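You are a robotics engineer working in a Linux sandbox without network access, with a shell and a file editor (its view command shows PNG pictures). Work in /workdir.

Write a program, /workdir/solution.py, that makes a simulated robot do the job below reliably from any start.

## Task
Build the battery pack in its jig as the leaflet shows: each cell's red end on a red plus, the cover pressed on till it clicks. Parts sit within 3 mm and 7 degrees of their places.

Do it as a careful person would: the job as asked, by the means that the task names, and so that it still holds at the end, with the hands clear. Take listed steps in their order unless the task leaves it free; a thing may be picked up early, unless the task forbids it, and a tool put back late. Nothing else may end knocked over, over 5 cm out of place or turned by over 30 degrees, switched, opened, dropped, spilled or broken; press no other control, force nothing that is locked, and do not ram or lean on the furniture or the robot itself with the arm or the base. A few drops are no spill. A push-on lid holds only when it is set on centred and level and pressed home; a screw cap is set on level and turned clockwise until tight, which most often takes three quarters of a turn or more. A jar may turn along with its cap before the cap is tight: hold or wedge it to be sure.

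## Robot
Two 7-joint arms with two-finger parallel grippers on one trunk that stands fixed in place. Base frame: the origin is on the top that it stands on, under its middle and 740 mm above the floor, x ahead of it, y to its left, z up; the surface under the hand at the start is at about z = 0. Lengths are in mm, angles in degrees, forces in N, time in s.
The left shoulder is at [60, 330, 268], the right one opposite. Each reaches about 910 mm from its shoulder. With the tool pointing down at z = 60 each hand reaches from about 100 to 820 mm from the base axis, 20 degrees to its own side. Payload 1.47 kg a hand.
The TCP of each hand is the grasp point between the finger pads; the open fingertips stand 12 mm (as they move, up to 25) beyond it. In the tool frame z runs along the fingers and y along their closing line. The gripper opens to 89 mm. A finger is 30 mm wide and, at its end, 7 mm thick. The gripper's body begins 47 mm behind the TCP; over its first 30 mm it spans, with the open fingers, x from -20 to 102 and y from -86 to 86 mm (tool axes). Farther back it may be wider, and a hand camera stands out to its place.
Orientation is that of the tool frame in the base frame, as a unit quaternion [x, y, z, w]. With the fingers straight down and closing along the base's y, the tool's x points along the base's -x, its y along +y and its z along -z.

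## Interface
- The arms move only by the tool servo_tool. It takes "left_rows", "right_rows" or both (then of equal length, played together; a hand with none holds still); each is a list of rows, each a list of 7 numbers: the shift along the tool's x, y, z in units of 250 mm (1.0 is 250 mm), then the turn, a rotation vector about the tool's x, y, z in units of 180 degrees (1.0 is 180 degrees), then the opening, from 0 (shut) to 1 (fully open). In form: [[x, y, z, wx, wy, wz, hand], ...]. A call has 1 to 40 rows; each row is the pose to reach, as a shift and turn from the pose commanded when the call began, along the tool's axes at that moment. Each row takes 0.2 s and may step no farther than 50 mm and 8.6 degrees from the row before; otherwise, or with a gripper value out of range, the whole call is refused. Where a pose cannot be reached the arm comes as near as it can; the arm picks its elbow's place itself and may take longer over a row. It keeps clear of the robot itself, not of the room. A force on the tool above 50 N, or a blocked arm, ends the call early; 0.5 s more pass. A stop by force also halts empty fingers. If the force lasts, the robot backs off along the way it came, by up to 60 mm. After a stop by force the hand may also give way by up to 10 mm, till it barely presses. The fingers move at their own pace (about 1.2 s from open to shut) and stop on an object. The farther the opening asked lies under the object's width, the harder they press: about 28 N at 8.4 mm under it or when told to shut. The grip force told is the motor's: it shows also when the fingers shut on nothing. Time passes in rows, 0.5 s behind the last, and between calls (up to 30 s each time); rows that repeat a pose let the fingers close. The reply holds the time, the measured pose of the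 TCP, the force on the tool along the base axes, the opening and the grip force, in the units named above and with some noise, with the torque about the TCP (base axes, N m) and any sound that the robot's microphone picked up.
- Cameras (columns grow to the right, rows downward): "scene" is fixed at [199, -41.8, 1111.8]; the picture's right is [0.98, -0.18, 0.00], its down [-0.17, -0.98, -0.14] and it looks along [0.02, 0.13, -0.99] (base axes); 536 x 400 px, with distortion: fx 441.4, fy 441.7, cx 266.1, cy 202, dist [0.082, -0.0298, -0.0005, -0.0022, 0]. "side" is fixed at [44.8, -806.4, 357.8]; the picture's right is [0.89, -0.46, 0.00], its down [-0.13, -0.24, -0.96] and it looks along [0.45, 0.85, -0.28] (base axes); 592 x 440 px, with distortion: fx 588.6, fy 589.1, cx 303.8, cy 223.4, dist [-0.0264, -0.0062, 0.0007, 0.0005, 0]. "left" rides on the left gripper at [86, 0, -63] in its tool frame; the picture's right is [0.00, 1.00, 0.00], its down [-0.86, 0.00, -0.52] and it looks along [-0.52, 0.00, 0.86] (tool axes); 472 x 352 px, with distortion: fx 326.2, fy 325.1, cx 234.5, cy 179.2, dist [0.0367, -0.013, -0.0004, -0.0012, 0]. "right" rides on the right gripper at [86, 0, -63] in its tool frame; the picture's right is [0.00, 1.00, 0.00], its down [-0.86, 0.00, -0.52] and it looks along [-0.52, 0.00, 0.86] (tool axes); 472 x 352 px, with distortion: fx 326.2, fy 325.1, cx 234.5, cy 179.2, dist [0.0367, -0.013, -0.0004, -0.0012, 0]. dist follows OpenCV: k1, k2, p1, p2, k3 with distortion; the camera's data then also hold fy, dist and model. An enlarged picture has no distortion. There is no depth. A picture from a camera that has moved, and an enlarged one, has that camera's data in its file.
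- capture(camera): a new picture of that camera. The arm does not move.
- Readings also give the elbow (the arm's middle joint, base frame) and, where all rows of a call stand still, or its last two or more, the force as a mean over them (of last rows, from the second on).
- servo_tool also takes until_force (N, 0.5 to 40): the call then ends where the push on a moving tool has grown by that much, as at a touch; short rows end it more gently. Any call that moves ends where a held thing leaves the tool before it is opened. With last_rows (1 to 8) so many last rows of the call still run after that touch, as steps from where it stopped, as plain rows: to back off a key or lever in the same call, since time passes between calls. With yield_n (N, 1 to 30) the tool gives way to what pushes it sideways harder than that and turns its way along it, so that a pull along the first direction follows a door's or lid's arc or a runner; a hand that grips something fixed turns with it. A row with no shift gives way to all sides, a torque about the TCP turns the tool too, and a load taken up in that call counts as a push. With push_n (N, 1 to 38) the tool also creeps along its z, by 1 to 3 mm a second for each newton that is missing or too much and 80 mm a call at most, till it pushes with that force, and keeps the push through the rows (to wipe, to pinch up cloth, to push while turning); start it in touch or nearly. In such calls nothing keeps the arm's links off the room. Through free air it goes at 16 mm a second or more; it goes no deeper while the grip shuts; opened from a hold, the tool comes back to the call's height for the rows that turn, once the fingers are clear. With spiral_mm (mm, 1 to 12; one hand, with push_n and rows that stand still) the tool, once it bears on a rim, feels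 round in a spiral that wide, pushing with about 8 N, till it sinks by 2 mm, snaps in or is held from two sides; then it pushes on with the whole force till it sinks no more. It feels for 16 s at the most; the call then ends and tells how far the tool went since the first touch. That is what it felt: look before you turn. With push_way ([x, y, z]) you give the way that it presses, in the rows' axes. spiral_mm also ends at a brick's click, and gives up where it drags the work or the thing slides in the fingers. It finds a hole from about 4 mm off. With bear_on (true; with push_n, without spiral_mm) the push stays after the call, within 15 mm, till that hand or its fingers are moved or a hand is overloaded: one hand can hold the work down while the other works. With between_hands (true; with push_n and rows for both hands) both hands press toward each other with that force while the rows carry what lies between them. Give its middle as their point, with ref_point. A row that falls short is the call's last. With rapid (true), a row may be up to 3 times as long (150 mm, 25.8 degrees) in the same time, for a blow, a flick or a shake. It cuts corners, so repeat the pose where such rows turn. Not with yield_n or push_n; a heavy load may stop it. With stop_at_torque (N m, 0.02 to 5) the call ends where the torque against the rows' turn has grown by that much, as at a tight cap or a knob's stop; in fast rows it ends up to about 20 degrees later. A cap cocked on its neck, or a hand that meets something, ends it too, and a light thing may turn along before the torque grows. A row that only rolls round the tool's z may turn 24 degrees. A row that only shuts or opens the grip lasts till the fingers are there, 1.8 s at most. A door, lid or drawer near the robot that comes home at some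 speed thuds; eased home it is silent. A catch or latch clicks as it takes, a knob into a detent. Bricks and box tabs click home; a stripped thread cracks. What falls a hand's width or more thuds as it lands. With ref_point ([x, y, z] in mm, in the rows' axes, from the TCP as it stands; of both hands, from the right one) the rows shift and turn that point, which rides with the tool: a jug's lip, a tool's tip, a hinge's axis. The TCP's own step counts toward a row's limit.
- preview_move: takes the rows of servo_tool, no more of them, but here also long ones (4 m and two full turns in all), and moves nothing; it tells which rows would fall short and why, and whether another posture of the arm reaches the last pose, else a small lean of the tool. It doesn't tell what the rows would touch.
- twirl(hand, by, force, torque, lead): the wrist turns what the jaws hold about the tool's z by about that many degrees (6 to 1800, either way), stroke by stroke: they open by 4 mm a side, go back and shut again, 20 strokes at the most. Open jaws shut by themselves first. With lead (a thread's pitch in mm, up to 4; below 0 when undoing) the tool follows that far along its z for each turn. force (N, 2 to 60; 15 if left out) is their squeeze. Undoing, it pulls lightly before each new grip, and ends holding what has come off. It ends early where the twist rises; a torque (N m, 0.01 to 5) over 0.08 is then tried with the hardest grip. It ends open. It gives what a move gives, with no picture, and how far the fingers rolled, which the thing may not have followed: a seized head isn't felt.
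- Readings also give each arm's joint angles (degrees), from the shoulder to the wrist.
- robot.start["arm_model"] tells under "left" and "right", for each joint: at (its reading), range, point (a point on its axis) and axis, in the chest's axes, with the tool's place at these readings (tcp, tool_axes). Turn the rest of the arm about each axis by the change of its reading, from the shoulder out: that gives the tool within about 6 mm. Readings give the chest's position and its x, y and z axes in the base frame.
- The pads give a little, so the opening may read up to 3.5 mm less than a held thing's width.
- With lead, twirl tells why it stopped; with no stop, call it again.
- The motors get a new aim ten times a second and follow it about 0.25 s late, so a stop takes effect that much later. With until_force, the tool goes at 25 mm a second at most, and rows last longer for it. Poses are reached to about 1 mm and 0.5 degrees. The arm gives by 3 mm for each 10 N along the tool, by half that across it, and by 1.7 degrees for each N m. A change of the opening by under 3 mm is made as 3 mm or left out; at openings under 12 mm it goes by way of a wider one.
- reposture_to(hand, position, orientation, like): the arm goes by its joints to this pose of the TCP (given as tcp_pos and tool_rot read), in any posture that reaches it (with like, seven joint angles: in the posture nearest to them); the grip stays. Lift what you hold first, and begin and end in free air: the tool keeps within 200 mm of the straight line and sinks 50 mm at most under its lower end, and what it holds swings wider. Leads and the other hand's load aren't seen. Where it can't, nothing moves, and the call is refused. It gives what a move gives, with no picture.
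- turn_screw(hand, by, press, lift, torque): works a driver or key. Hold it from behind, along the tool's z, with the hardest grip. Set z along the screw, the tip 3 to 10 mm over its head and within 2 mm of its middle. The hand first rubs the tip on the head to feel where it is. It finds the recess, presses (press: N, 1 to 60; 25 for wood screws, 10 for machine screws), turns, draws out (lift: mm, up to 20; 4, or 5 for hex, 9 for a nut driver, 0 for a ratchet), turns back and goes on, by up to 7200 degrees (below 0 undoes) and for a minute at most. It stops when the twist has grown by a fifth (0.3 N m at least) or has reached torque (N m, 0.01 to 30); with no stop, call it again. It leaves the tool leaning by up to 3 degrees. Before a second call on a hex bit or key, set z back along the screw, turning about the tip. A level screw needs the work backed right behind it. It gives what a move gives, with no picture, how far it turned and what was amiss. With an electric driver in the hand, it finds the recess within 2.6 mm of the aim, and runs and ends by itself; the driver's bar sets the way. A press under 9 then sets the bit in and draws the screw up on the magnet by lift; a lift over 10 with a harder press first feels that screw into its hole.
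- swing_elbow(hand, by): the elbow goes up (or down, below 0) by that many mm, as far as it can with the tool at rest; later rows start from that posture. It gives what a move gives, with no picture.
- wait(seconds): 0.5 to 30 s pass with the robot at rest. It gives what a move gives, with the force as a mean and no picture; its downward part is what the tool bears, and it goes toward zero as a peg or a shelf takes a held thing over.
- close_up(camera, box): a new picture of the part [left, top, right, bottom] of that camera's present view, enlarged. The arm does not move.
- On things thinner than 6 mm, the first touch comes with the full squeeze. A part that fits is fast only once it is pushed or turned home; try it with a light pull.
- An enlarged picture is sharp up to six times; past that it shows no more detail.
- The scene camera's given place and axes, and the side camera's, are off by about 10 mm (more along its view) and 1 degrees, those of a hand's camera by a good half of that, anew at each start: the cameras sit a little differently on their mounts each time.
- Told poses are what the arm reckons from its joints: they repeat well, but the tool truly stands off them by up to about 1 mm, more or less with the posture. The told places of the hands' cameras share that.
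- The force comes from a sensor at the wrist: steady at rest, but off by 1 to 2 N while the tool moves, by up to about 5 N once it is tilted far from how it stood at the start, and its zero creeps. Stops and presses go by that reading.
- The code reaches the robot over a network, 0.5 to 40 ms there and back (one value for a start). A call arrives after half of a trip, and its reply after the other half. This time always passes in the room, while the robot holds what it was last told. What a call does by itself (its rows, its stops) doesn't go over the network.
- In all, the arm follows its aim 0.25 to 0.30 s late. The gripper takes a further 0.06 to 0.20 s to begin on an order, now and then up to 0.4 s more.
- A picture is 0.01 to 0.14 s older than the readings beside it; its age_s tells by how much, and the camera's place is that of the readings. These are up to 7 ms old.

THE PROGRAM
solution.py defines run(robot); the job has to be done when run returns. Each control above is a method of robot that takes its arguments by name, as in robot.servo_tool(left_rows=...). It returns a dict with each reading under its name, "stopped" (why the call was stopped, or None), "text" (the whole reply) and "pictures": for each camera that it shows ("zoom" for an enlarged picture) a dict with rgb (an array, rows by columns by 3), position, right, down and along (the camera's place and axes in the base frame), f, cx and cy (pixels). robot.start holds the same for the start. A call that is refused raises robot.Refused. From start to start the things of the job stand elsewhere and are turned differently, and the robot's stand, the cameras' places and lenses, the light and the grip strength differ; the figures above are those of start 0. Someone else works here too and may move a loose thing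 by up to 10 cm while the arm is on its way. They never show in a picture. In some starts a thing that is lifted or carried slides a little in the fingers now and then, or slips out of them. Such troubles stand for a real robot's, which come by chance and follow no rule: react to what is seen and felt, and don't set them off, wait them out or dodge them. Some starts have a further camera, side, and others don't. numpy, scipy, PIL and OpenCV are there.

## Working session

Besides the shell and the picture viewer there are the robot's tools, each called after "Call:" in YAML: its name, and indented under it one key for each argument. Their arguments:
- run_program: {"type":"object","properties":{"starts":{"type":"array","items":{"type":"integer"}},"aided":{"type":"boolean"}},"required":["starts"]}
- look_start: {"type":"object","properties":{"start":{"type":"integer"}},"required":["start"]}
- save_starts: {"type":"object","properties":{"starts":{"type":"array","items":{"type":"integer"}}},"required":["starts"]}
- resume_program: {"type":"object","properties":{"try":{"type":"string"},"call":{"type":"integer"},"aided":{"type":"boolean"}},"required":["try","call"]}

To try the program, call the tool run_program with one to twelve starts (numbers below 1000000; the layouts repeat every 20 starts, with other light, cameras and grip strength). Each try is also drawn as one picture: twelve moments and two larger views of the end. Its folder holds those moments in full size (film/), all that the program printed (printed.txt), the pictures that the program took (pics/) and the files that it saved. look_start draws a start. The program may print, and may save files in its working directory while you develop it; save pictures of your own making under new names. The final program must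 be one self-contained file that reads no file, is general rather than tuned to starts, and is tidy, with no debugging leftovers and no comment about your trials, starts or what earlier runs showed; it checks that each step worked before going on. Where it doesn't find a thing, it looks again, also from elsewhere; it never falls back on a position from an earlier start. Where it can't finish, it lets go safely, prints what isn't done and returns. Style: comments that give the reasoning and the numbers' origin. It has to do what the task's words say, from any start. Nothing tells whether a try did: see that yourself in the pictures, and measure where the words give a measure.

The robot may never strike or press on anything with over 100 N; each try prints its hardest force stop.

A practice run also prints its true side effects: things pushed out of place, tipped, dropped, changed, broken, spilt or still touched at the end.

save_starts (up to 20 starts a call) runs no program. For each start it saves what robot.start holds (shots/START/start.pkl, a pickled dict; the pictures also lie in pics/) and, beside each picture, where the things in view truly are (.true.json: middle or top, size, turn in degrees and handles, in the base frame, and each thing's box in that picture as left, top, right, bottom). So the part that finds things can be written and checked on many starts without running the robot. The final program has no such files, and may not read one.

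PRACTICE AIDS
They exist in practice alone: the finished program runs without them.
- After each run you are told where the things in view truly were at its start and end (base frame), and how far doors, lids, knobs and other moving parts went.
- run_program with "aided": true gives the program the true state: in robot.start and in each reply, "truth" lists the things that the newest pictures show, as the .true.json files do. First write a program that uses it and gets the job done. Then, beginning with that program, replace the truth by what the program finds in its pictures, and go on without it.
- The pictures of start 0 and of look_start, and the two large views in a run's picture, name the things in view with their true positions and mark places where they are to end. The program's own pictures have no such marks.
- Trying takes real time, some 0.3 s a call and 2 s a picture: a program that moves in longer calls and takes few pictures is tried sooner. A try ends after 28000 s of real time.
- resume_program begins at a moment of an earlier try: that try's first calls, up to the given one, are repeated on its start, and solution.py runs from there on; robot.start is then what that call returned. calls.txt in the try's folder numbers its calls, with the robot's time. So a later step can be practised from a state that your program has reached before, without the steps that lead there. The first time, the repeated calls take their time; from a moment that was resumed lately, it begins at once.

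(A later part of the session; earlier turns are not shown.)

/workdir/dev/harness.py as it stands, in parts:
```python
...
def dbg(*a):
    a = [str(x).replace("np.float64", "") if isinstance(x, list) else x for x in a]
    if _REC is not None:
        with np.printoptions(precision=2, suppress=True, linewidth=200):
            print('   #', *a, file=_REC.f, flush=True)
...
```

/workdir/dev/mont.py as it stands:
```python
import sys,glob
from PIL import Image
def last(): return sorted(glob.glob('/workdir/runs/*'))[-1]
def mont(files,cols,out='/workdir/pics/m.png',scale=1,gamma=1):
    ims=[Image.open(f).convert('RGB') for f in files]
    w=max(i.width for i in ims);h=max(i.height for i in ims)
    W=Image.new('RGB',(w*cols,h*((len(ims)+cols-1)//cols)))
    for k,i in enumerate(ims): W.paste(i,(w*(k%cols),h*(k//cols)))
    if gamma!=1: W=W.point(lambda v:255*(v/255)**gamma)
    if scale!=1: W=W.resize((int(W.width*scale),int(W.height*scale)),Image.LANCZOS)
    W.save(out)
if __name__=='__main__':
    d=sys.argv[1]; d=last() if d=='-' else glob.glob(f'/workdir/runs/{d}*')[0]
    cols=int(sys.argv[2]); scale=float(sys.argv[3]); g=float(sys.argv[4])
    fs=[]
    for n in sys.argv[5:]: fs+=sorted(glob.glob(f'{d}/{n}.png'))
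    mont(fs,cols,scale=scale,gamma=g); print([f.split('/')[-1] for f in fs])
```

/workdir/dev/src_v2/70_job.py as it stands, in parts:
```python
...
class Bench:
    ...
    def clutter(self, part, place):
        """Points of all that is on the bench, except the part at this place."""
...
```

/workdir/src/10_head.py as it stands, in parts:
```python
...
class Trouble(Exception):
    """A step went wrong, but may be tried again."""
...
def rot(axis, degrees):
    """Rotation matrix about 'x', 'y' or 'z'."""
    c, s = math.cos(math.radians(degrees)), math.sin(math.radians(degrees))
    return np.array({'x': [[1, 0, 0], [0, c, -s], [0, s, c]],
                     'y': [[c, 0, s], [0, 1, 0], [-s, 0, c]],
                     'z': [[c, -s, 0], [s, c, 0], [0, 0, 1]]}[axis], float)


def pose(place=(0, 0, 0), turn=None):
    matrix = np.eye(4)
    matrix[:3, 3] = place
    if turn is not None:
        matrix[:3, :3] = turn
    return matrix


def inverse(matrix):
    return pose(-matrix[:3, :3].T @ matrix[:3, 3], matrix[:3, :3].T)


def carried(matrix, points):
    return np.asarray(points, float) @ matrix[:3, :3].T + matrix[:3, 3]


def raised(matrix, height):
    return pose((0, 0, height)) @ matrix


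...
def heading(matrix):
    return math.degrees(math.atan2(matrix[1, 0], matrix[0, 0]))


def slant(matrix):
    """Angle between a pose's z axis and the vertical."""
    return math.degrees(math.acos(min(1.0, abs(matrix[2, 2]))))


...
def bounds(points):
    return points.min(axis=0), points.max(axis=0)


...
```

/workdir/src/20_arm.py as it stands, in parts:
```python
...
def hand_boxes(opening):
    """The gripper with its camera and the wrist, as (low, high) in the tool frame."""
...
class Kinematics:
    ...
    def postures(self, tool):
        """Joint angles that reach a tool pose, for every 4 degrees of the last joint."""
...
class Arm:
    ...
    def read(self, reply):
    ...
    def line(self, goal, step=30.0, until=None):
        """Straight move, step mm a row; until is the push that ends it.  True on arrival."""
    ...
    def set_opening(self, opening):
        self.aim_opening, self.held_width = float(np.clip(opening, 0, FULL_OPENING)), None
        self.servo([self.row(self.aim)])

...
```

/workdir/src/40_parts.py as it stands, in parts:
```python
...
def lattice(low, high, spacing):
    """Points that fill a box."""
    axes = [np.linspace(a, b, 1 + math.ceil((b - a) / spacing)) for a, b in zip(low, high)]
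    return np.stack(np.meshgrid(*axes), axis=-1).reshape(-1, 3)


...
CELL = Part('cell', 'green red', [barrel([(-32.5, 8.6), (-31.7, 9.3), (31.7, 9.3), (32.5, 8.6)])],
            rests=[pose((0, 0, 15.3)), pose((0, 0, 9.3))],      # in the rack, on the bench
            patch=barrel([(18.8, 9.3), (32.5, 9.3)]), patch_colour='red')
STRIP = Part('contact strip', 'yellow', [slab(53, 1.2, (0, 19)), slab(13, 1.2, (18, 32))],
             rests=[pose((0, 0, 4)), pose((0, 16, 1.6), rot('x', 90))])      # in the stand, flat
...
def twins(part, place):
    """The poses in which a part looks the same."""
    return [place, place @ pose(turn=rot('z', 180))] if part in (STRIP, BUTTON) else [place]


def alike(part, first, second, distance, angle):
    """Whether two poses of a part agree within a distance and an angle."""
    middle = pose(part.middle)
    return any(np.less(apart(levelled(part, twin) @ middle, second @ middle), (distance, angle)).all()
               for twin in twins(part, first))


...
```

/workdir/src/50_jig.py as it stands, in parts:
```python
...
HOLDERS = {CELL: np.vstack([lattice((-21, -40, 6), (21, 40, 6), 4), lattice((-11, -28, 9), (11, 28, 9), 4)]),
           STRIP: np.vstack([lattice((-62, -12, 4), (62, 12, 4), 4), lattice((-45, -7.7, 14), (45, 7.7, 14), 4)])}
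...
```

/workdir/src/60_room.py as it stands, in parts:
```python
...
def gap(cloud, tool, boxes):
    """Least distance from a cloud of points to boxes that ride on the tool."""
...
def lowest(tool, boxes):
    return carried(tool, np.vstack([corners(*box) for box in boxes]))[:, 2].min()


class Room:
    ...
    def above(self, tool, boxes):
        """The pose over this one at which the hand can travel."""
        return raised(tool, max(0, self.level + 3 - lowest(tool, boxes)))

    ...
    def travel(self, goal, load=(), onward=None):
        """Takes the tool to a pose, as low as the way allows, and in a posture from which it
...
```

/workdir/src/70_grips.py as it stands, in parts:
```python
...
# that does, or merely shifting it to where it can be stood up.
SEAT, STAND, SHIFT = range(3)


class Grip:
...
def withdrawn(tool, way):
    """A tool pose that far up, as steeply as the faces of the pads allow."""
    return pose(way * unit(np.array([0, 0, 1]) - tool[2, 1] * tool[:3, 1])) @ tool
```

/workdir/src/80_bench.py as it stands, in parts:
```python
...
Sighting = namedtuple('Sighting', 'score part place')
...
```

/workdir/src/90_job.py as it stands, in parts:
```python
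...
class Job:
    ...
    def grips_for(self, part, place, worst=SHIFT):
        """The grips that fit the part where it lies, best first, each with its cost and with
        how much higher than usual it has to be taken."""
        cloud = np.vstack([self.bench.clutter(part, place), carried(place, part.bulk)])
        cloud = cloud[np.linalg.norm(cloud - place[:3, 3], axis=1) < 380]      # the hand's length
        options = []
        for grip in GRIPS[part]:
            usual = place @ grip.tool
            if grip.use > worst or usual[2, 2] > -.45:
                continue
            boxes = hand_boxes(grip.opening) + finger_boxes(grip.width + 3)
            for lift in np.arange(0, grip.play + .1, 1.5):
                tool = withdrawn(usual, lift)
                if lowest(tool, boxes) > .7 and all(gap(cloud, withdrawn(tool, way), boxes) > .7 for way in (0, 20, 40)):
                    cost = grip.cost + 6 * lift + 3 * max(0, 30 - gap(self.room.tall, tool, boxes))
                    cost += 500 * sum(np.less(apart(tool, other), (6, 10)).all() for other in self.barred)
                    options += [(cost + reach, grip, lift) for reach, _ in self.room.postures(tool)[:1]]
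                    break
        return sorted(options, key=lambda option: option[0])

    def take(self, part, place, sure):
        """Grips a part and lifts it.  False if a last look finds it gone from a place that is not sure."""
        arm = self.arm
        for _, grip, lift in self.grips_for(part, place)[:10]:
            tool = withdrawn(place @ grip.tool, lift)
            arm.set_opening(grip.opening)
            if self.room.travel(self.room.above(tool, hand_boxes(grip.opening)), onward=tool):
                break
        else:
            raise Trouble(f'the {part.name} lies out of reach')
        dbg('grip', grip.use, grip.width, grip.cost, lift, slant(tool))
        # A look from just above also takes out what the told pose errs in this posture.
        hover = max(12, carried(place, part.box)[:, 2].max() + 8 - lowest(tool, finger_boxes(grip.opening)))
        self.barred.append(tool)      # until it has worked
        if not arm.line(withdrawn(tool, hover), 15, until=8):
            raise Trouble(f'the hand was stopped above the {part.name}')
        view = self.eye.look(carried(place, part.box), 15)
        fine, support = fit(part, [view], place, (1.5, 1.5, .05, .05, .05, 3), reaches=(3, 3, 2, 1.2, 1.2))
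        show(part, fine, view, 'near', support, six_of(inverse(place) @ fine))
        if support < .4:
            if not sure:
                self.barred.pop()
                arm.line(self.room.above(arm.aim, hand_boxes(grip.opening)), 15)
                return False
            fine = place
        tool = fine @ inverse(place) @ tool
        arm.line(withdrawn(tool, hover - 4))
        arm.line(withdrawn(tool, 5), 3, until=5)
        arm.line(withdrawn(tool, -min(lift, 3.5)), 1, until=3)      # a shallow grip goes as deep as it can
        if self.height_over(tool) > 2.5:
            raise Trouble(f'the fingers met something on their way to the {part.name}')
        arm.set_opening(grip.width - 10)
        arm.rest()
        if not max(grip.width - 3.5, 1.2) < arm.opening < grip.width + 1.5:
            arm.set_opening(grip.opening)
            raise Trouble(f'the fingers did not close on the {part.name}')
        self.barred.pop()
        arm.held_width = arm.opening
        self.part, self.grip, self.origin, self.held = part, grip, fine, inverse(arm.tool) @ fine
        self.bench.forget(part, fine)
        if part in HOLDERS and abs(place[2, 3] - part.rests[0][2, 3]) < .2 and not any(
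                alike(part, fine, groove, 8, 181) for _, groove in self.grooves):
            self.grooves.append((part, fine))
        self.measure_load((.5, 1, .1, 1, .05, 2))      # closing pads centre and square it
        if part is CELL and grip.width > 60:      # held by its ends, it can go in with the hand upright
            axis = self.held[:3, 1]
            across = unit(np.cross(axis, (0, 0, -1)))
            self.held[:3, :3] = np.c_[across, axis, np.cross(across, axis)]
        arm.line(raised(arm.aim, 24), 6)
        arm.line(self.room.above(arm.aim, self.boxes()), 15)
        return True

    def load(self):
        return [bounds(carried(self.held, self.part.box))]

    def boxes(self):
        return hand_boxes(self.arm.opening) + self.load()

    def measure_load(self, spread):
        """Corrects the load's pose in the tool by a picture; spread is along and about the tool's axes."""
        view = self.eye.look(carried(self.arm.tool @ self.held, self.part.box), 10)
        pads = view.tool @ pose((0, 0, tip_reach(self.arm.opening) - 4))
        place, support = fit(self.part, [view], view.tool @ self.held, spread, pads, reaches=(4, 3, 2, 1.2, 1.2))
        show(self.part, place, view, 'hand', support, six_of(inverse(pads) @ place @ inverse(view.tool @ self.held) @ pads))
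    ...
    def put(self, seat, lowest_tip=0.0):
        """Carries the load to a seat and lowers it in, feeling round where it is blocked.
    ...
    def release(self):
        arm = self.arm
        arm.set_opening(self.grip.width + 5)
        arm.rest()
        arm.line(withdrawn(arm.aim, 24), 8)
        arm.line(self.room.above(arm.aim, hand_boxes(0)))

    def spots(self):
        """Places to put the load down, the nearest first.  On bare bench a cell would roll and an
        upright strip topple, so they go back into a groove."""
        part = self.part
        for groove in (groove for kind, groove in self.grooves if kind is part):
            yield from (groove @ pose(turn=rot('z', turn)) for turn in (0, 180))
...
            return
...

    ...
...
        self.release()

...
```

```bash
        if part is CELL:
            return
        points = [point for point in lattice((200, -450, 0), (600, 300, 0), 25)
                  if 290 < np.linalg.norm((point - self.room.shoulders[0])[:2]) < 560]
        points.sort(key=lambda point: np.linalg.norm(point - self.origin[:3, 3]))
        for rest in (twin for rest in part.rests[part is STRIP:] for twin in twins(part, rest)):
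            if (rest @ inverse(self.held))[2, 2] < -.45:
                footprint = [np.add(bounds(carried(rest, part.box)), ((-20, -20, -9), (20, 20, 9)))]
                for ground in (pose(point, rot('z', yaw)) for point in points for yaw in range(0, 360, 45)):
                    if gap(self.room.covered, ground, footprint) > 0:
                        yield ground @ rest

    def set_aside(self):
        """Puts the load down where a better grip can take it, and gives that place."""
        dbg('ASIDE')
        arm, part = self.arm, self.part
        arm.line(self.room.above(arm.aim, self.boxes()), 10)
        cloud, options = self.bench.clutter(part, self.origin), []
        for spot in self.spots():
            tool = spot @ inverse(self.held)
            if (tool[2, 2] < -.45 and lowest(tool, hand_boxes(self.grip.width)) > -3
                    and gap(cloud, tool, hand_boxes(self.grip.width + 5)) > .5
                    and gap(cloud, raised(tool, 12), self.load()) > 1):
                options += [(reach + cost + 2 * len(options), spot) for reach, _ in self.room.postures(tool)[:1]
                            for cost, _, _ in self.grips_for(part, spot, max(SEAT, self.grip.use - 1))[:1]]
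            if len(options) == 10:
                break
        dbg('spots', [(round(c), s[:3, 3].round().tolist(), round(heading(s)), round(slant(s))) for c, s in sorted(options, key=lambda o: o[0])[:3]])
        for _, spot in sorted(options, key=lambda option: option[0])[:4]:
            if self.put(spot):
                self.release()
                self.bench.loose.insert(0, Sighting(.7, part, spot))
                return spot
            arm.line(self.room.above(arm.aim, self.boxes()), 10)
        self.put_back()
        raise Trouble(f'no place was found to put the {part.name} down')

    def put_back(self):
        """Lets go of the load where it was taken, or failing that where the hand is, once it touches."""
        arm, tool = self.arm, self.origin @ inverse(self.held)
        arm.line(self.room.above(arm.aim, self.boxes()), 10)
        self.room.travel(self.room.above(tool, self.boxes()), self.load(), tool)
        arm.line(raised(arm.aim, -lowest(arm.aim, self.boxes())), 2, until=3)
        self.release()

    def press_home(self):
        """The cover's catches take at about 20 N; 38 N is the hardest push that the arm keeps up."""
        arm = self.arm
        for force in (14, 22, 30, 38):
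            arm.servo([arm.row(arm.aim)] * 10, push_n=force)
            arm.aim = arm.tool
            if arm.clicked:
                return

    # ---- the steps

    def seated(self, steps, place):
        """The step in whose seat a part lies, just within the task's 3 mm and 7 degrees.  The cover
        is in once it has clicked; the picture only has to show it on the shell."""
        part = steps[0].part
        limits = (2.7, 5) if part is not COVER else (8 * self.arm.clicked, 7)
        return next((step for step in steps if alike(part, place, self.bench.shell @ step.seat, *limits)), None)

    def advance(self, steps):
        """Gets one more part into one of these seats."""
        part, bench = steps[0].part, self.bench
        place, sure = bench.find(part), False
        for _ in range(7):
            if step := self.seated(steps, place):
                bench.forget(part, place)
                self.eye.packed.append((part, bench.shell @ step.seat))
                self.to_do = [other for other in self.to_do if other is not step]
                return
            bench.balked.append(place)      # until it is lifted
            taken = self.take(part, place, sure)
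            bench.balked.pop()
            if not taken:
                before, place = place, bench.locate(part, place)
                sure = alike(part, before, place, 3, 4)
                continue
            self.arm.clicked = sure = False
            seat = min(twins(part, bench.shell @ steps[0].seat), key=lambda twin: min(
                (cost for cost, _ in self.room.postures(twin @ inverse(self.held))), default=np.inf))
            if self.grip.use == SEAT and self.put(seat, RIM[0, 2] + 1):
                if part is COVER:
                    self.press_home()
                self.release()
                place = bench.locate(part, seat)
                dbg('SEAT', six_of(inverse(seat @ pose(part.middle)) @ place @ pose(part.middle)))
            else:
                place = bench.locate(part, self.set_aside())
        raise Trouble('it would not go in')

    def clear(self):
        """Empties the hand and lifts it over everything."""
        arm = self.arm
        if arm.held_width:
            self.set_aside()
        arm.line(withdrawn(arm.aim, 15), 5)
        arm.line(self.room.above(arm.aim, hand_boxes(0)), 10)

    def build(self):
        """Works through the panels.  After any trouble the bench is looked over afresh, each time
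        from another side; a panel is given up after twelve."""
        self.left.jump(np.r_[0, -10, 0, 35, 0, 120, self.left.joints[6]])      # upright, out of the way
        for panel in PANELS:
            troubles, stale = 0, False
            while steps := [step for step in self.to_do if any(step is other for other in panel)]:
                try:
                    dbg('=====', steps[0].name)
                    yaw = (0, 0, 40, -40)[troubles % 4]
                    if self.bench.shell is None:
                        self.bench.survey(yaw)
                    self.eye.jig = carried(self.bench.shell, RIM), panel[0].filled
                    if stale:
                        self.clear()
                        self.arm.rest(2)      # what fell may still be rolling
                        self.bench.search(yaw)
                        stale = False
                    self.advance(steps)
                except Trouble as trouble:
                    dbg('TROUBLE', trouble)
                    print(f'{steps[0].name}: {trouble}')
                    troubles, stale = troubles + 1, True
                    if troubles > 12:
                        return

    def leave(self):
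        """Lets go safely of whatever is held, and takes the hand away."""
        try:
            if self.arm.held_width:
                self.put_back()
        except Trouble as trouble:
            print(trouble)
        self.arm.line(raised(self.arm.aim, max(0, 160 - self.arm.aim[2, 3])))


def run(robot):
    job = Job(robot)
    job.build()
    job.leave()
    if job.to_do:
        print('Not done:', ', '.join(step.name for step in job.to_do))
    else:
        print('The pack is built and its cover has clicked.')
E
python3 - <<'E'
def sub(f,a,b):
    s=open(f).read(); assert a in s,(f,a); open(f,'w').write(s.replace(a,b,1))
sub('src/10_head.py','''class Dropped(Trouble):
    """The fingers lost a part."""


class GiveUp(Exception):
    """The job cannot be finished."""


''','')
sub('src/20_arm.py',"raise Dropped(","raise Trouble(")
sub('src/60_room.py',"self.level = BUTTON.high[2] + 6      # moves stay over the highest part on the bench","self.level = BUTTON.high[2] + 6      # moves stay over the highest part on the bench")
sub('src/90_job.py',"""            troubles, stale = 0, False
""","""            troubles, stale = 0, False
            if panel[0].part is BUTTON:      # it stands higher in the pack
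                self.room.level += FLOOR
""")
f='dev/harness.py'
sub(f,"def show(part, place, view, tag, *more):","def show(part, place, view, tag, *more, guess=None):")
sub(f,"_REC.fits.append((n, tag, part.name, place, view.tool))","_REC.fits.append((n, tag, part.name, place, view.tool, guess, view.eye.mount, view.eye.jig, [(k.name, p) for k, p in view.eye.packed], view.eye.gains))")
sub(f,"""            try:
                r = fn(**k)
""","""            try:
                r = s.inject(fn, k) if name == 'servo_tool' and 'right_rows' in k else fn(**k)
                s.t = r.get('time', s.t)
""")
sub(f,"    def __getattr__(s, name):","""    t = 0; due = None; carry = None
    def inject(s, fn, k):
        job = _JOB[-1]; arm = job.arm; rows = k['right_rows']
        if not arm.held_width or not _PLAN: return fn(**k)
        if s.carry is not job.origin:
            s.carry = job.origin; n = job.part.name.split()[-1]; s.due = None
            if _PLAN.get(n, 0) > 0 and _RNG.random() < _PLAN.get('p', .7):
                _PLAN[n] -= 1; s.due = s.t + _RNG.uniform(.6, 9)
        if s.due is None or s.t + .2 * len(rows) + .7 < s.due or 'push_n' in k: return fn(**k)
        i = int(np.clip((s.due - s.t) / .2, 0, len(rows) - 1)); s.due = None
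        wide = (arm.held_width + 5) / 89
        new = rows[:i] + [r[:6] + [wide] for r in (rows[i:] + rows[-1:] * 3)[:3]]
        fn(right_rows=new[:40]); r = fn(right_rows=[[0] * 6 + [rows[0][6]]]); r['text'] += ' left the tool'
        print('   # INJECTED', file=s.f); return r
    def __getattr__(s, name):""")
sub(f,"_REC = None\n","""_REC = None
_JOB = []; _init = Job.__init__
def _keep(self, robot): _init(self, robot); _JOB.append(self)
Job.__init__ = _keep
""")
sub(f,"    global _REC\n","    global _REC, _RNG\n    _RNG = np.random.default_rng(int(abs(robot.start['right_tcp_pos'][0]) * 1000 + _PLAN.get('seed', 0)))\n")
sub('dev/lib.py',"""        if isinstance(rep,dict) and 'right_gripper_width' in rep: w=rep['right_gripper_width']""","""        if isinstance(rep,dict) and 'right_gripper_width' in rep: arm.read(rep)""")
sub('dev/lib.py',"eye,w)","eye)")
s=open('dev/t20.py').read().replace('map_leaflets','map_ground'); open('dev/t20.py','w').write(s)
E
cat > dev/build.sh <<'E'
#!/bin/bash
# dev/build.sh ["{'strip':2}"] [extra.py]
cd /workdir && (cat src/*.py; echo; echo "_PLAN = ${1:-dict()}"; cat dev/harness.py $2) > solution.py && python3 -m py_compile solution.py && wc -l solution.py
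E
cat > dev/only.py <<'E'
PANELS[:] = [p for p in PANELS if p[0].part.name.split()[-1] in _PLAN['only']]
E
dev/build.sh "dict(strip=1,p=1,only=['strip'])" dev/only.py
```

```text
      3 heard': 'snap'}
1604 solution.py
```

Call:
run_program:
  starts: [3,2]
  aided: true

```text
start 3: the program ran to its end; ended at 371 s after 265 calls; force stops 0; side effects: none; picture: runs/013_start3/film.png
truly, at the start (base frame, mm): battery cell middle [292.0, 216.0, 15.0], turned -81.0 degrees; battery cell middle [298.0, 184.0, 15.0], turned -81.0 degrees; battery cell middle [303.0, 151.0, 15.0], turned -81.0 degrees; battery cell middle [308.0, 118.0, 15.0], turned -81.0 degrees; battery cell middle [313.0, 86.0, 15.0], turned -81.0 degrees; contact strip middle [392.0, 130.0, 20.0], turned -81.0 degrees; contact strip middle [432.0, 136.0, 20.0], turned -81.0 degrees; circuit board middle [433.0, -169.0, 7.0], turned -97.0 degrees; release button middle [175.0, -184.0, 23.0], turned 78.0 degrees; battery cover middle [232.0, -395.0, 21.0], turned 76.0 degrees; battery lower shell middle [308.0, -76.0, 22.0], turned -81.0 degrees; battery leaflet middle [608.0, 34.0, 133.0], turned -84.0 degrees
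truly, at the end (base frame, mm): battery cell middle [292.0, 216.0, 15.0], turned -81.0 degrees; battery cell middle [298.0, 184.0, 15.0], turned -81.0 degrees; battery cell middle [303.0, 151.0, 15.0], turned -81.0 degrees; battery cell middle [308.0, 118.0, 15.0], turned -81.0 degrees; battery cell middle [313.0, 86.0, 15.0], turned -81.0 degrees; contact strip middle [346.0, -79.0, 26.0], turned 100.0 degrees; contact strip middle [274.0, -91.0, 26.0], turned -80.0 degrees; circuit board middle [433.0, -169.0, 7.0], turned -97.0 degrees; release button middle [175.0, -184.0, 23.0], turned 78.0 degrees; battery cover middle [232.0, -395.0, 21.0], turned 76.0 degrees; battery lower shell middle [308.0, -76.0, 22.0], turned -81.0 degrees; battery leaflet middle [608.0, 34.0, 133.0], turned -84.0 degrees
the far contact strip: it slipped out of the fingers
the far contact strip: no place was found to put the contact strip down
The pack is built and its cover has clicked.

start 2: the program ran to its end; ended at 216 s after 172 calls; force stops 0; side effects: none; picture: runs/013_start2/film.png
truly, at the start (base frame, mm): battery cell middle [242.0, 216.0, 15.0], turned -81.0 degrees; battery cell middle [248.0, 184.0, 15.0], turned -81.0 degrees; battery cell middle [253.0, 151.0, 15.0], turned -81.0 degrees; battery cell middle [258.0, 118.0, 15.0], turned -81.0 degrees; battery cell middle [263.0, 86.0, 15.0], turned -81.0 degrees; contact strip middle [342.0, 130.0, 20.0], turned -81.0 degrees; contact strip middle [382.0, 136.0, 20.0], turned -81.0 degrees; circuit board middle [485.0, -396.0, 7.0], turned 168.0 degrees; release button middle [404.0, -3.0, 23.0], turned -89.0 degrees; battery cover middle [260.0, -338.0, 21.0], turned -169.0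 degrees; battery leaflet middle [568.0, 0.0, 133.0], turned -84.0 degrees; battery lower shell middle [258.0, -76.0, 22.0], turned -81.0 degrees
truly, at the end (base frame, mm): battery cell middle [242.0, 216.0, 15.0], turned -81.0 degrees; battery cell middle [248.0, 184.0, 15.0], turned -81.0 degrees; battery cell middle [253.0, 151.0, 15.0], turned -81.0 degrees; battery cell middle [258.0, 118.0, 15.0], turned -81.0 degrees; battery cell middle [263.0, 86.0, 15.0], turned -81.0 degrees; contact strip middle [224.0, -90.0, 26.0], turned -81.0 degrees; contact strip middle [295.0, -79.0, 26.0], turned -81.0 degrees; circuit board middle [485.0, -396.0, 7.0], turned 168.0 degrees; release button middle [404.0, -3.0, 23.0], turned -89.0 degrees; battery cover middle [260.0, -338.0, 21.0], turned -169.0 degrees; battery lower shell middle [258.0, -76.0, 22.0], turned -81.0 degrees; battery leaflet middle [568.0, 0.0, 133.0], turned -84.0 degrees
the far contact strip: it slipped out of the fingers
The pack is built and its cover has clicked.
```

```bash
cd /workdir && grep "#" runs/013_start3/calls.log | grep -v "cal \|per view" | cut -c1-170 | awk '!s[$0]++'; echo; grep "#" runs/013_start2/calls.log | grep -v "cal \|per view" | cut -c1-170 | awk '!s[$0]++' | sed -n 8,22p
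```

```text
   # ===== the far contact strip
   # shell [307.87 -75.94] -80.64220487819271 0.24672746465492776
   # loose [strip 0.69 [390, 129, 20] 99 0] [strip 0.61 [432, 136, 20] 99 0]
   # locate contact strip 0.76 2 truth err [-0.4 -0.7 -0.1] yaw -179.8 tilt 0
   # grip 0 2.4 0.0 0.0 0.0018319571354862318
   # near contact strip 0.94 [ 0.28 -0.26  0.   -0.    0.   -0.04] truth err [-0.2 -0.4 -0.1] yaw -179.9 tilt 0
   # hand contact strip 0.92 [ 0.    0.14 -0.    0.19  0.    0.07] truth err [-0.1  0.6 -0.1] yaw -179.9 tilt 0
   # INJECTED
   # TROUBLE it slipped out of the fingers
   # loose [strip 0.67 [368, 11, 2] -77 90] [strip 0.63 [431, 136, 20] 99 0]
   # locate contact strip 0.73 2 truth err [-0.9 -0.2  0.5] yaw 0.2 tilt 78
   # grip 1 26 336.75 6.0 15.536619285200029
   # near contact strip 0.69 [ 0.12  0.03 -0.09  0.01 -0.28 -0.07] truth err [-0.8 -0.3  0.5] yaw -0.1 tilt 78
   # hand contact strip 0.4 [-0.7   0.16 -0.05  0.33 -0.01  0.29] truth err [-0.2  0.  -0.3] yaw -0.5 tilt 79
   # ASIDE
   # spots []
   # TROUBLE no place was found to put the contact strip down
   # loose [strip 0.65 [367, 11, 2] -78 90] [strip 0.57 [431, 135, 20] 99 0]
   # locate contact strip 0.75 1 truth err [-0.5 -0.4 -0.1] yaw 0.6 tilt 78
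   # grip 1 26 349.75 6.0 29.182858816986677
   # near contact strip 0.87 [ 0.24 -0.13  0.5   0.   -0.03 -0.01] truth err [-1.  -0.7 -0.1] yaw 0.6 tilt 78
   # hand contact strip 0.9 [ 0.38 -0.2  -0.02  0.16  0.    0.29] truth err [-0.7 -0.4  0.1] yaw 0.4 tilt 78
   # spots [(-138, [392.0, 130.0, 4.0], 99, 0)]
   # hand contact strip 0.49 [ 0.17  0.2  -0.81 -0.15  2.61  0.1 ] truth err [-1.  -0.7 -1.1] yaw 0.2 tilt 3
   # lowered (0, 0) [-0.38 -0.62 -0.41] 0 [ 0.1 -0.5  1. ]
   # locate contact strip 0.68 1 truth err [-0.6  0.1 -0. ] yaw 0.2 tilt 0
   # grip 0 2.4 0.0 0.0 0.004193307765203203
   # near contact strip 0.92 [ 0.59 -0.39  0.   -0.    0.   -0.14] truth err [-0.3  0.8 -0. ] yaw 0.0 tilt 0
   # hand contact strip 0.84 [-0.   -0.17 -0.    0.01  0.    0.15] truth err [-0.5 -0.2 -0. ] yaw -0.1 tilt 0
   # hand contact strip 0.87 [-0.27  0.08 -0.    0.06  0.   -0.01] truth err [-0.3  0.5  0.3] yaw -0.6 tilt 0
   # lowered (0, 0) [-0.06  0.29 -0.04] 0 [-0.2 -0.1  0.6]
   # locate contact strip 0.72 1 truth err [-0.6 -0.9 -0.6] yaw -0.3 tilt 0
   # SEAT [-0.89  0.01 -0.7  -0.01  0.04  0.38]
   # ===== the near contact strip
   # locate contact strip 0.65 1 truth err [-0.9 -0.9 -0.1] yaw 180.0 tilt 0
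   # grip 0 2.4 0.0 0.0 0.0015865905638827423
   # near contact strip 0.91 [ 0.83 -0.31  0.   -0.    0.    0.04] truth err [-0.8  0.  -0.1] yaw 180.0 tilt 0
   # hand contact strip 0.88 [-0.03 -0.24 -0.   -0.    0.    0.48] truth err [-1.  -0.1 -0.1] yaw 179.5 tilt 0
   # hand contact strip 0.91 [ 0.2  -0.05 -0.    0.11  0.    0.01] truth err [-1.   0.3  0.3] yaw 179.6 tilt 0
   # lowered (0, 0) [-0.36 -0.    0.13] 0 [0.2 0.2 1.2]
   # locate contact strip 0.74 1 truth err [-0.4  0.3  0.7] yaw 180.0 tilt 0
   # SEAT [ 0.1  -0.17  0.63  0.23  0.25  0.62]

   # INJECTED
   # TROUBLE it slipped out of the fingers
   # loose [strip 0.67 [340, 129, 20] 99 0] [strip 0.60 [380, 135, 20] 100 0]
   # locate contact strip 0.68 1 truth err [-1.   0.3  0. ] yaw -179.3 tilt 0
   # grip 0 2.4 0.0 0.0 0.0021467552197108326
   # near contact strip 0.99 [ 0.33 -0.28 -0.    0.   -0.   -0.17] truth err [-0.8  0.6  0. ] yaw -179.5 tilt 0
   # hand contact strip 1.0 [ 0.03  0.52 -0.   -0.13 -0.   -0.49] truth err [-0.3  0.8  0. ] yaw -179.0 tilt 0
   # hand contact strip 0.78 [ 0.29 -0.01 -0.    0.09  0.    0.07] truth err [-0.1  0.7  0. ] yaw -179.4 tilt 0
   # lowered (0, 0) [-0.16  0.06 -0.08] 0 [0.8 0.2 0.6]
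   # locate contact strip 0.69 1 truth err [-0.1  0.2 -0.2] yaw -179.5 tilt 0
   # SEAT [-0.52  0.64 -0.31  0.13  0.22 -0.2 ]
   # ===== the near contact strip
   # locate contact strip 0.68 2 truth err [-0.7  0.1  0. ] yaw -179.4 tilt 0
   # grip 0 2.4 0.0 0.0 0.004063978968801709
   # near contact strip 1.0 [ 0.35 -0.16  0.   -0.    0.   -0.16] truth err [-0.6  0.5  0. ] yaw -179.6 tilt 0
```

```bash
cd /workdir && ls runs/013_start3/fit* | xargs -n1 basename | sed -n 5,16p | tr '\n' ' '; python3 dev/mont.py 013_start3 3 .9 0.8 'fit*_00[678]_*' 'fit*_01[123]_*'
```

```text
fit0094_005_locate.png fit0094_006_locate.png fit0100_007_near.png fit0107_008_hand.png fit0145_009_locate.png fit0145_010_locate.png fit0151_011_near.png fit0158_012_hand.png fit0172_013_hand.png fit0186_014_locate.png fit0186_015_locate.png fit0192_016_near.png ['fit0094_006_locate.png', 'fit0100_007_near.png', 'fit0107_008_hand.png', 'fit0151_011_near.png', 'fit0158_012_hand.png', 'fit0172_013_hand.png']
```

View /workdir/pics/m.png

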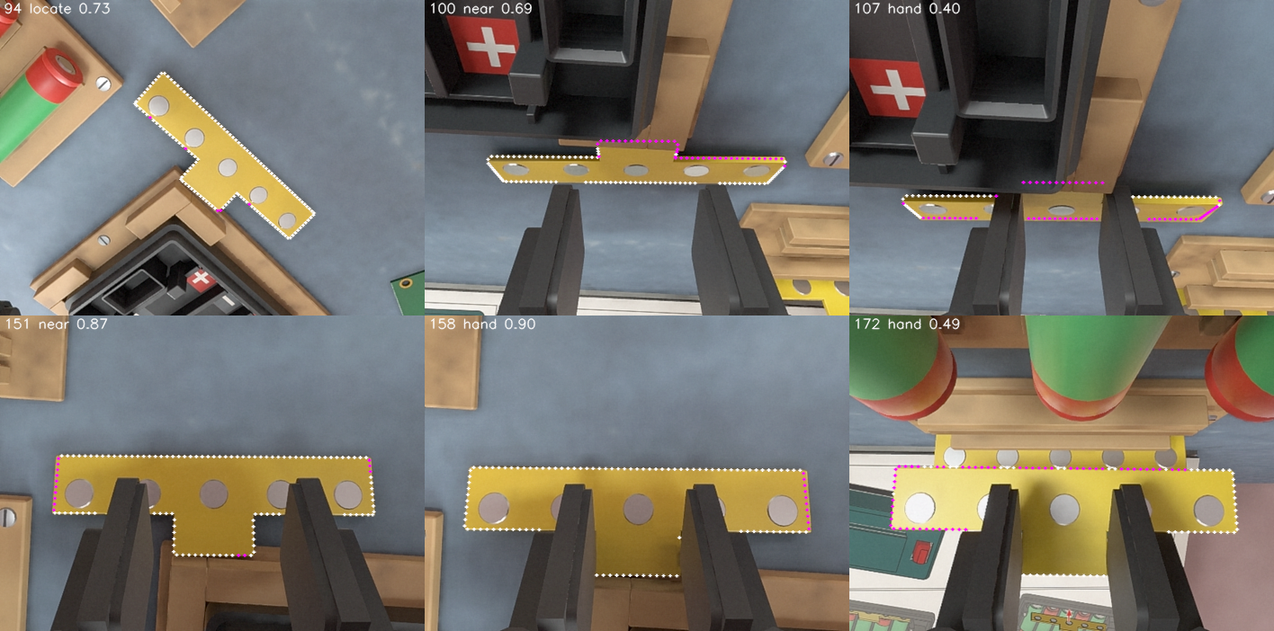

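```bash
cd /workdir && python3 - <<'E'
def sub(f,a,b):
    s=open(f).read(); assert a in s,(f,a); open(f,'w').write(s.replace(a,b,1))
f='src/90_job.py'
s=open(f).read()
a=s.index('    def spots(self):'); b=s.index('    def put_back')
s=s[:a]+'''    def spots(self, part, origin, held):
        """Places to put a part down, the nearest first.  On bare bench a cell would roll and an
        upright strip topple, so they go back into a groove."""
        for groove in (groove for kind, groove in self.grooves if kind is part):
            yield from (groove @ pose(turn=rot('z', turn)) for turn in (0, 180))
        points = [point for point in lattice((200, -450, 0), (600, 300, 0), 25)
                  if 290 < np.linalg.norm((point - self.room.shoulders[0])[:2]) < 560]
        points.sort(key=lambda point: np.linalg.norm(point - origin[:3, 3]))
        for rest in {CELL: [], STRIP: STRIP.rests[1:]}.get(part, part.rests):
            for twin in (twin for twin in twins(part, rest) if (twin @ inverse(held))[2, 2] < STEEPEST):
                footprint = [np.add(bounds(carried(twin, part.box)), ((-20, -20, -9), (20, 20, 9)))]
                grounds = (pose(point, rot('z', yaw)) for point in points for yaw in range(0, 360, 45))
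                free = (ground @ twin for ground in grounds if gap(self.room.covered, ground, footprint) > 0)
                yield from itertools.islice(free, 120)

    def better_spots(self, part, origin, grip, held):
        """Those spots that this grip can reach and a better one can take the part from, with their costs."""
        cloud = self.bench.clutter(part, origin)
        for spot in self.spots(part, origin, held):
            tool = spot @ inverse(held)
            if (tool[2, 2] < STEEPEST and lowest(tool, hand_boxes(grip.width)) > -3
                    and gap(cloud, tool, hand_boxes(grip.width + 5)) > .5
                    and gap(cloud, raised(spot, 12), [(part.low, part.high)]) > 1):      # 12: out of a groove
                yield from ((reach + cost, spot) for reach, _ in self.room.postures(tool)[:1]
                            for cost, _, _ in self.grips_for(part, spot, max(SEAT, grip.use - 1))[:1])

    def set_aside(self):
        """Puts the load down where a better grip can take it, and gives that place."""
        dbg('ASIDE')
        options = list(itertools.islice(self.better_spots(self.part, self.origin, self.grip, self.held), 10))
        dbg('spots', [(round(c), s[:3, 3].round().tolist(), round(heading(s)), round(slant(s))) for c, s in sorted(options, key=lambda o: o[0])[:3]])
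        for _, spot in sorted(options, key=lambda option: option[0])[:4]:
            self.rise()
            if self.put(spot):
                self.release()
                self.bench.loose.insert(0, Sighting(.7, self.part, spot))
                return spot
        self.put_back()
        raise Trouble(f'no place was found to put the {self.part.name} down')

'''+s[b:]
open(f,'w').write(s)
sub(f,"""        arm.line(self.room.above(arm.aim, self.boxes()), 10)
        self.room.travel(""","""        self.rise()
        self.room.travel(""")
sub(f,"""        if part in HOLDERS and abs(place[2, 3] - part.rests[0][2, 3]) < .2 and not any(
                alike(part, fine, groove, 8, 181) for _, groove in self.grooves):
            self.grooves.append((part, fine))
""","")
sub(f,"""        for _, grip, lift in self.grips_for(part, place)[:10]:
            tool = withdrawn(place @ grip.tool, lift)
            arm.set_opening(grip.opening)
""","""        if part in HOLDERS and abs(place[2, 3] - part.rests[0][2, 3]) < .2 and not any(
                alike(part, place, groove, 8, 181) for _, groove in self.grooves):
            self.grooves.append((part, place))
        for _, grip, lift in self.grips_for(part, place)[:12]:
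            tool = withdrawn(place @ grip.tool, lift)
            if grip.use != SEAT and not any(self.better_spots(part, place, grip, inverse(tool) @ place)):
                continue
            arm.set_opening(grip.opening)
""")
sub(f,"usual[2, 2] > -.45","usual[2, 2] > STEEPEST")
sub(f,"""        arm.line(raised(arm.aim, 24), 6)
        arm.line(self.room.above(arm.aim, self.boxes()), 15)
        return True
""","""        arm.line(raised(arm.aim, 24), 6)
        self.rise()
        return True
""")
sub(f,"""    def boxes(self):
        return hand_boxes(self.arm.opening) + self.load()
""","""    def boxes(self):
        return hand_boxes(self.arm.opening) + self.load()

    def rise(self):
        \"\"\"Lifts the hand and its load to where they can travel.\"\"\"
        boxes = self.boxes() if self.arm.held_width else hand_boxes(0)
        self.arm.line(self.room.above(self.arm.aim, boxes), 15)
""")
sub(f,"""                arm.line(self.room.above(arm.aim, hand_boxes(grip.opening)), 15)
""","""                self.rise()
""")
sub(f,"""        arm.line(self.room.above(arm.aim, hand_boxes(0)))
""","""        self.rise()
""")
sub(f,"""        arm.line(self.room.above(arm.aim, hand_boxes(0)), 10)
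""","""        self.rise()
""")
sub('src/70_grips.py',"SEAT, STAND, SHIFT = range(3)\n","SEAT, STAND, SHIFT = range(3)\nSTEEPEST = -.45      # the tool's z has to point down this much: at a lean of 63 degrees the hand meets the bench\n")
E
cat > dev/log.sh <<'E'
#!/bin/bash
# dev/log.sh 014_start3 [from] [to]: condensed debug lines
awk -v a=${2:-0} -v b=${3:-99999} '/^[0-9]/{n=$1} /^ *#/{ if(n>=a && n<=b){ l=$0; sub(/^ *# /,"",l); print n, l}}' /workdir/runs/$1/calls.log | grep -v "cal \|per view" | sed -E 's/contact |circuit |release //; s/truth err/E/; s/(\.[0-9]{2})[0-9]+/\1/g; s/ +/ /g; s/\[ /[/g; s/ \]/]/g' | cut -c1-${W:-150} | awk '!s[$0]++'
E
cat > dev/sum.sh <<'E'
#!/bin/bash
# short account of runs: dev/sum.sh 012
for d in /workdir/runs/$1*; do echo "== $(basename $d): $(tail -1 $d/printed.txt 2>/dev/null | cut -c1-60)"
awk '/# =====/{name=$NF; if($0~/bay/) name="c" $NF} /INJECTED/{inj=1} /TROUBLE|NOT THERE/{l=$0; sub(/^ *# (TROUBLE )?/,"",l); if(l~/slipped/) l=(inj?"inj":"SLIP"); inj=0; printf " | %s %s: %s", last, name, substr(l,1,48)} /# grip [12]/{printf " (%s g%s w%s %d)", last,$3,$4,$7} /lowered/{ if ($0 !~ /\(0, 0\)/) n[name]++ } /^[0-9]/{last=$1} END{printf "\n  extra:"; for(k in n) printf " %s %s", k, n[k]; print ""}' $d/calls.log; done
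E
chmod +x dev/*.sh; dev/build.sh "dict(strip=6,p=.6,only=['strip'])" dev/only.py
```

```text
1609 solution.py
```

Call:
run_program:
  starts: [0,3,16]
  aided: true

```text
start 0: the program crashed; ended at 242 s after 175 calls; force stops 0; side effects: bp strip0 is still touched; picture: runs/014_start0/film.png
truly, at the start (base frame, mm): battery cell middle [242.0, 366.0, 15.0], turned -81.0 degrees; battery cell middle [248.0, 334.0, 15.0], turned -81.0 degrees; battery cell middle [253.0, 301.0, 15.0], turned -81.0 degrees; battery cell middle [258.0, 268.0, 15.0], turned -81.0 degrees; battery cell middle [263.0, 236.0, 15.0], turned -81.0 degrees; contact strip middle [342.0, 280.0, 20.0], turned -81.0 degrees; contact strip middle [382.0, 286.0, 20.0], turned -81.0 degrees; circuit board middle [372.0, -216.0, 7.0], turned -4.0 degrees; release button middle [158.0, -62.0, 23.0], turned 113.0 degrees; battery cover middle [142.0, -195.0, 21.0], turned -148.0 degrees; short breaker point middle [399.0, -558.0, 84.0], turned -81.0 degrees; battery leaflet middle [530.0, 93.0, 133.0], turned -88.0 degrees
truly, at the end (base frame, mm): battery cell middle [242.0, 366.0, 15.0], turned -81.0 degrees; battery cell middle [248.0, 334.0, 15.0], turned -81.0 degrees; battery cell middle [253.0, 301.0, 15.0], turned -81.0 degrees; battery cell middle [258.0, 268.0, 15.0], turned -81.0 degrees; battery cell middle [263.0, 236.0, 15.0], turned -81.0 degrees; contact strip middle [343.0, 262.0, 144.0], turned -83.0 degrees; contact strip middle [382.0, 286.0, 20.0], turned -81.0 degrees; circuit board middle [372.0, -216.0, 7.0], turned -4.0 degrees; release button middle [158.0, -62.0, 23.0], turned 113.0 degrees; battery cover middle [142.0, -195.0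, 21.0], turned -148.0 degrees; battery lower shell middle [258.0, 74.0, 22.0], turned -81.0 degrees; battery leaflet middle [530.0, 93.0, 133.0], turned -88.0 degrees
the far contact strip: it slipped out of the fingers
the far contact strip: it slipped out of the fingers
Traceback (most recent call last):
  File "solution.py", line 1585, in run
    _run(_REC)
    ~~~~^^^^^^
  File "solution.py", line 1524, in run
    job.build()
    ~~~~~~~~~^^
  File "solution.py", line 1504, in build
    self.advance(steps)
    ~~~~~~~~~~~~^^^^^^^
  File "solution.py", line 1473, in advance
    place = bench.locate(part, self.set_aside())
                               ~~~~~~~~~~~~~~^^
  File "solution.py", line 1413, in set_aside
    if self.put(spot):
       ~~~~~~~~^^^^^^
  File "solution.py", line 1347, in put
    if not (self.room.travel(self.room.above(tool, self.boxes()), self.load(), raised(tool, entry.lead))
            ~~~~~~~~~~~~~~~~^^^^^^^^^^^^^^^^^^^^^^^^^^^^^^^^^^^^^^^^^^^^^^^^^^^^^^^^^^^^^^^^^^^^^^^^^^^^
  File "solution.py", line 961, in travel
    if self.way_clear(joints, boxes) and self.swing(joints):
                                         ~~~~~~~~~~^^^^^^^^
  File "solution.py", line 943, in swing
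    self.arm.glide(joints)
    ~~~~~~~~~~~~~~^^^^^^^^
  File "solution.py", line 298, in glide
    self.servo([self.row(tool) for tool in path[first:first + 24]])
    ~~~~~~~~~~^^^^^^^^^^^^^^^^^^^^^^^^^^^^^^^^^^^^^^^^^^^^^^^^^^^^^
  File "solution.py", line 239, in servo
    self.read(self.robot.servo_tool(**{self.side + '_rows': rows}, **options))
              ~~~~~~~~~~~~~~~~~~~~~^^^^^^^^^^^^^^^^^^^^^^^^^^^^^^^^^^^^^^^^^^
  File "solution.py", line 1557, in call
    r = s.inject(fn, k) if name == 'servo_tool' and 'right_rows' in k else fn(**k)
        ~~~~~~~~^^^^^^^
  File "solution.py", line 1547, in inject
    if s.due is None or s.t + .2 * len(rows) + .7 < s.due or 'push_n' in k: return fn(**k)
                                                                                   ~~^^^^^
Refused: row 1 steps farther than a row can; nothing moved

start 3: the program ran to its end; ended at 693 s after 511 calls; force stops 0; side effects: none; picture: runs/014_start3/film.png
truly, at the start (base frame, mm): battery cell middle [292.0, 216.0, 15.0], turned -81.0 degrees; battery cell middle [298.0, 184.0, 15.0], turned -81.0 degrees; battery cell middle [303.0, 151.0, 15.0], turned -81.0 degrees; battery cell middle [308.0, 118.0, 15.0], turned -81.0 degrees; battery cell middle [313.0, 86.0, 15.0], turned -81.0 degrees; contact strip middle [392.0, 130.0, 20.0], turned -81.0 degrees; contact strip middle [432.0, 136.0, 20.0], turned -81.0 degrees; circuit board middle [433.0, -169.0, 7.0], turned -97.0 degrees; release button middle [175.0, -184.0, 23.0], turned 78.0 degrees; battery cover middle [232.0, -395.0, 21.0], turned 76.0 degrees; battery lower shell middle [308.0, -76.0, 22.0], turned -81.0 degrees; battery leaflet middle [608.0, 34.0, 133.0], turned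 -84.0 degrees
truly, at the end (base frame, mm): battery cell middle [292.0, 216.0, 15.0], turned -81.0 degrees; battery cell middle [298.0, 184.0, 15.0], turned -81.0 degrees; battery cell middle [303.0, 151.0, 15.0], turned -81.0 degrees; battery cell middle [308.0, 118.0, 15.0], turned -81.0 degrees; battery cell middle [312.0, 86.0, 15.0], turned -81.0 degrees; contact strip middle [370.0, 113.0, 4.0], turned -80.0 degrees; contact strip middle [346.0, -79.0, 26.0], turned -81.0 degrees; circuit board middle [433.0, -169.0, 7.0], turned -97.0 degrees; release button middle [175.0, -184.0, 23.0], turned 78.0 degrees; battery cover middle [232.0, -395.0, 21.0], turned 76.0 degrees; battery lower shell middle [309.0, -76.0, 22.0], turned -81.0 degrees; battery leaflet middle [608.0, 34.0, 133.0], turned -84.0 degrees
the far contact strip: it slipped out of the fingers
the far contact strip: it slipped out of the fingers
the near contact strip: the contact strip lies out of reach
the near contact strip: the contact strip lies out of reach
the near contact strip: the contact strip lies out of reach
the near contact strip: the contact strip lies out of reach
the near contact strip: the contact strip lies out of reach
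the near contact strip: the contact strip lies out of reach
the near contact strip: the contact strip lies out of reach
the near contact strip: the contact strip lies out of reach
the near contact strip: the contact strip lies out of reach
the near contact strip: the contact strip lies out of reach
the near contact strip: the contact strip lies out of reach
Not done: the near contact strip

start 16: the program crashed; ended at 258 s after 208 calls; force stops 0; side effects: bp strip0 is still touched; picture: runs/014_start16/film.png
truly, at the start (base frame, mm): battery cell middle [192.0, 316.0, 15.0], turned -81.0 degrees; battery cell middle [198.0, 284.0, 15.0], turned -81.0 degrees; battery cell middle [203.0, 251.0, 15.0], turned -81.0 degrees; battery cell middle [208.0, 218.0, 15.0], turned -81.0 degrees; battery cell middle [213.0, 186.0, 15.0], turned -81.0 degrees; contact strip middle [292.0, 230.0, 20.0], turned -81.0 degrees; contact strip middle [332.0, 236.0, 20.0], turned -81.0 degrees; circuit board middle [344.0, -204.0, 7.0], turned 84.0 degrees; release button middle [378.0, -332.0, 23.0], turned -117.0 degrees; battery cover middle [150.0, -189.0, 21.0], turned -42.0 degrees; battery leaflet middle [523.0, 46.0, 133.0], turned -84.0 degrees; battery lower shell middle [208.0, 24.0, 22.0], turned -81.0 degrees
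truly, at the end (base frame, mm): battery cell middle [192.0, 316.0, 15.0], turned -81.0 degrees; battery cell middle [198.0, 284.0, 15.0], turned -81.0 degrees; battery cell middle [203.0, 251.0, 15.0], turned -81.0 degrees; battery cell middle [208.0, 218.0, 15.0], turned -81.0 degrees; battery cell middle [213.0, 186.0, 15.0], turned -81.0 degrees; contact strip middle [359.0, 155.0, 108.0], turned -71.0 degrees; contact strip middle [332.0, 236.0, 20.0], turned -81.0 degrees; circuit board middle [344.0, -204.0, 7.0], turned 84.0 degrees; release button middle [378.0, -332.0, 23.0], turned -117.0 degrees; battery cover middle [150.0, -189.0, 21.0], turned -42.0 degrees; battery leaflet middle [523.0, 46.0, 133.0], turned -84.0 degrees; battery lower shell middle [208.0, 24.0, 22.0], turned -81.0 degrees
the far contact strip: it slipped out of the fingers
the far contact strip: it slipped out of the fingers
the far contact strip: it slipped out of the fingers
Traceback (most recent call last):
  File "solution.py", line 1585, in run
    _run(_REC)
    ~~~~^^^^^^
  File "solution.py", line 1524, in run
    job.build()
    ~~~~~~~~~^^
  File "solution.py", line 1504, in build
    self.advance(steps)
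    ~~~~~~~~~~~~^^^^^^^
  File "solution.py", line 1473, in advance
    place = bench.locate(part, self.set_aside())
                               ~~~~~~~~~~~~~~^^
  File "solution.py", line 1413, in set_aside
    if self.put(spot):
       ~~~~~~~~^^^^^^
  File "solution.py", line 1347, in put
    if not (self.room.travel(self.room.above(tool, self.boxes()), self.load(), raised(tool, entry.lead))
            ~~~~~~~~~~~~~~~~^^^^^^^^^^^^^^^^^^^^^^^^^^^^^^^^^^^^^^^^^^^^^^^^^^^^^^^^^^^^^^^^^^^^^^^^^^^^
  File "solution.py", line 961, in travel
    if self.way_clear(joints, boxes) and self.swing(joints):
                                         ~~~~~~~~~~^^^^^^^^
  File "solution.py", line 943, in swing
    self.arm.glide(joints)
    ~~~~~~~~~~~~~~^^^^^^^^
  File "solution.py", line 298, in glide
    self.servo([self.row(tool) for tool in path[first:first + 24]])
    ~~~~~~~~~~^^^^^^^^^^^^^^^^^^^^^^^^^^^^^^^^^^^^^^^^^^^^^^^^^^^^^
  File "solution.py", line 239, in servo
    self.read(self.robot.servo_tool(**{self.side + '_rows': rows}, **options))
              ~~~~~~~~~~~~~~~~~~~~~^^^^^^^^^^^^^^^^^^^^^^^^^^^^^^^^^^^^^^^^^^
  File "solution.py", line 1557, in call
    r = s.inject(fn, k) if name == 'servo_tool' and 'right_rows' in k else fn(**k)
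        ~~~~~~~~^^^^^^^
  File "solution.py", line 1547, in inject
    if s.due is None or s.t + .2 * len(rows) + .7 < s.due or 'push_n' in k: return fn(**k)
                                                                                   ~~^^^^^
Refused: row 1 steps farther than a row can; nothing moved
```

```bash
cd /workdir && dev/sum.sh 014
```

```text
== 014_start0: Refused: row 1 steps farther than a row can; nothing moved
 | 65 strip: inj (97 g2 w26 0) | 111 strip: inj (143 g1 w26 48)
  extra:
== 014_start16: Refused: row 1 steps farther than a row can; nothing moved
 | 65 strip: SLIP (97 g2 w19 0) | 110 strip: inj (139 g2 w32 0) | 156 strip: inj (188 g1 w26 30)
  extra:
== 014_start3: Not done: the near contact strip
 | 65 strip: SLIP (97 g2 w19 29) | 108 strip: inj (179 g1 w26 40) | 190 strip: the contact strip lies out of reach | 219 strip: the contact strip lies out of reach | 248 strip: the contact strip lies out of reach | 277 strip: the contact strip lies out of reach (306 g1 w26 40) | 317 strip: the contact strip lies out of reach | 346 strip: the contact strip lies out of reach (378 g1 w26 40) | 389 strip: the contact strip lies out of reach | 418 strip: the contact strip lies out of reach | 444 strip: the contact strip lies out of reach | 473 strip: the contact strip lies out of reach | 502 strip: NOT THERE the contact strip is not where it was  | 509 strip: the contact strip lies out of reach
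  extra:
```

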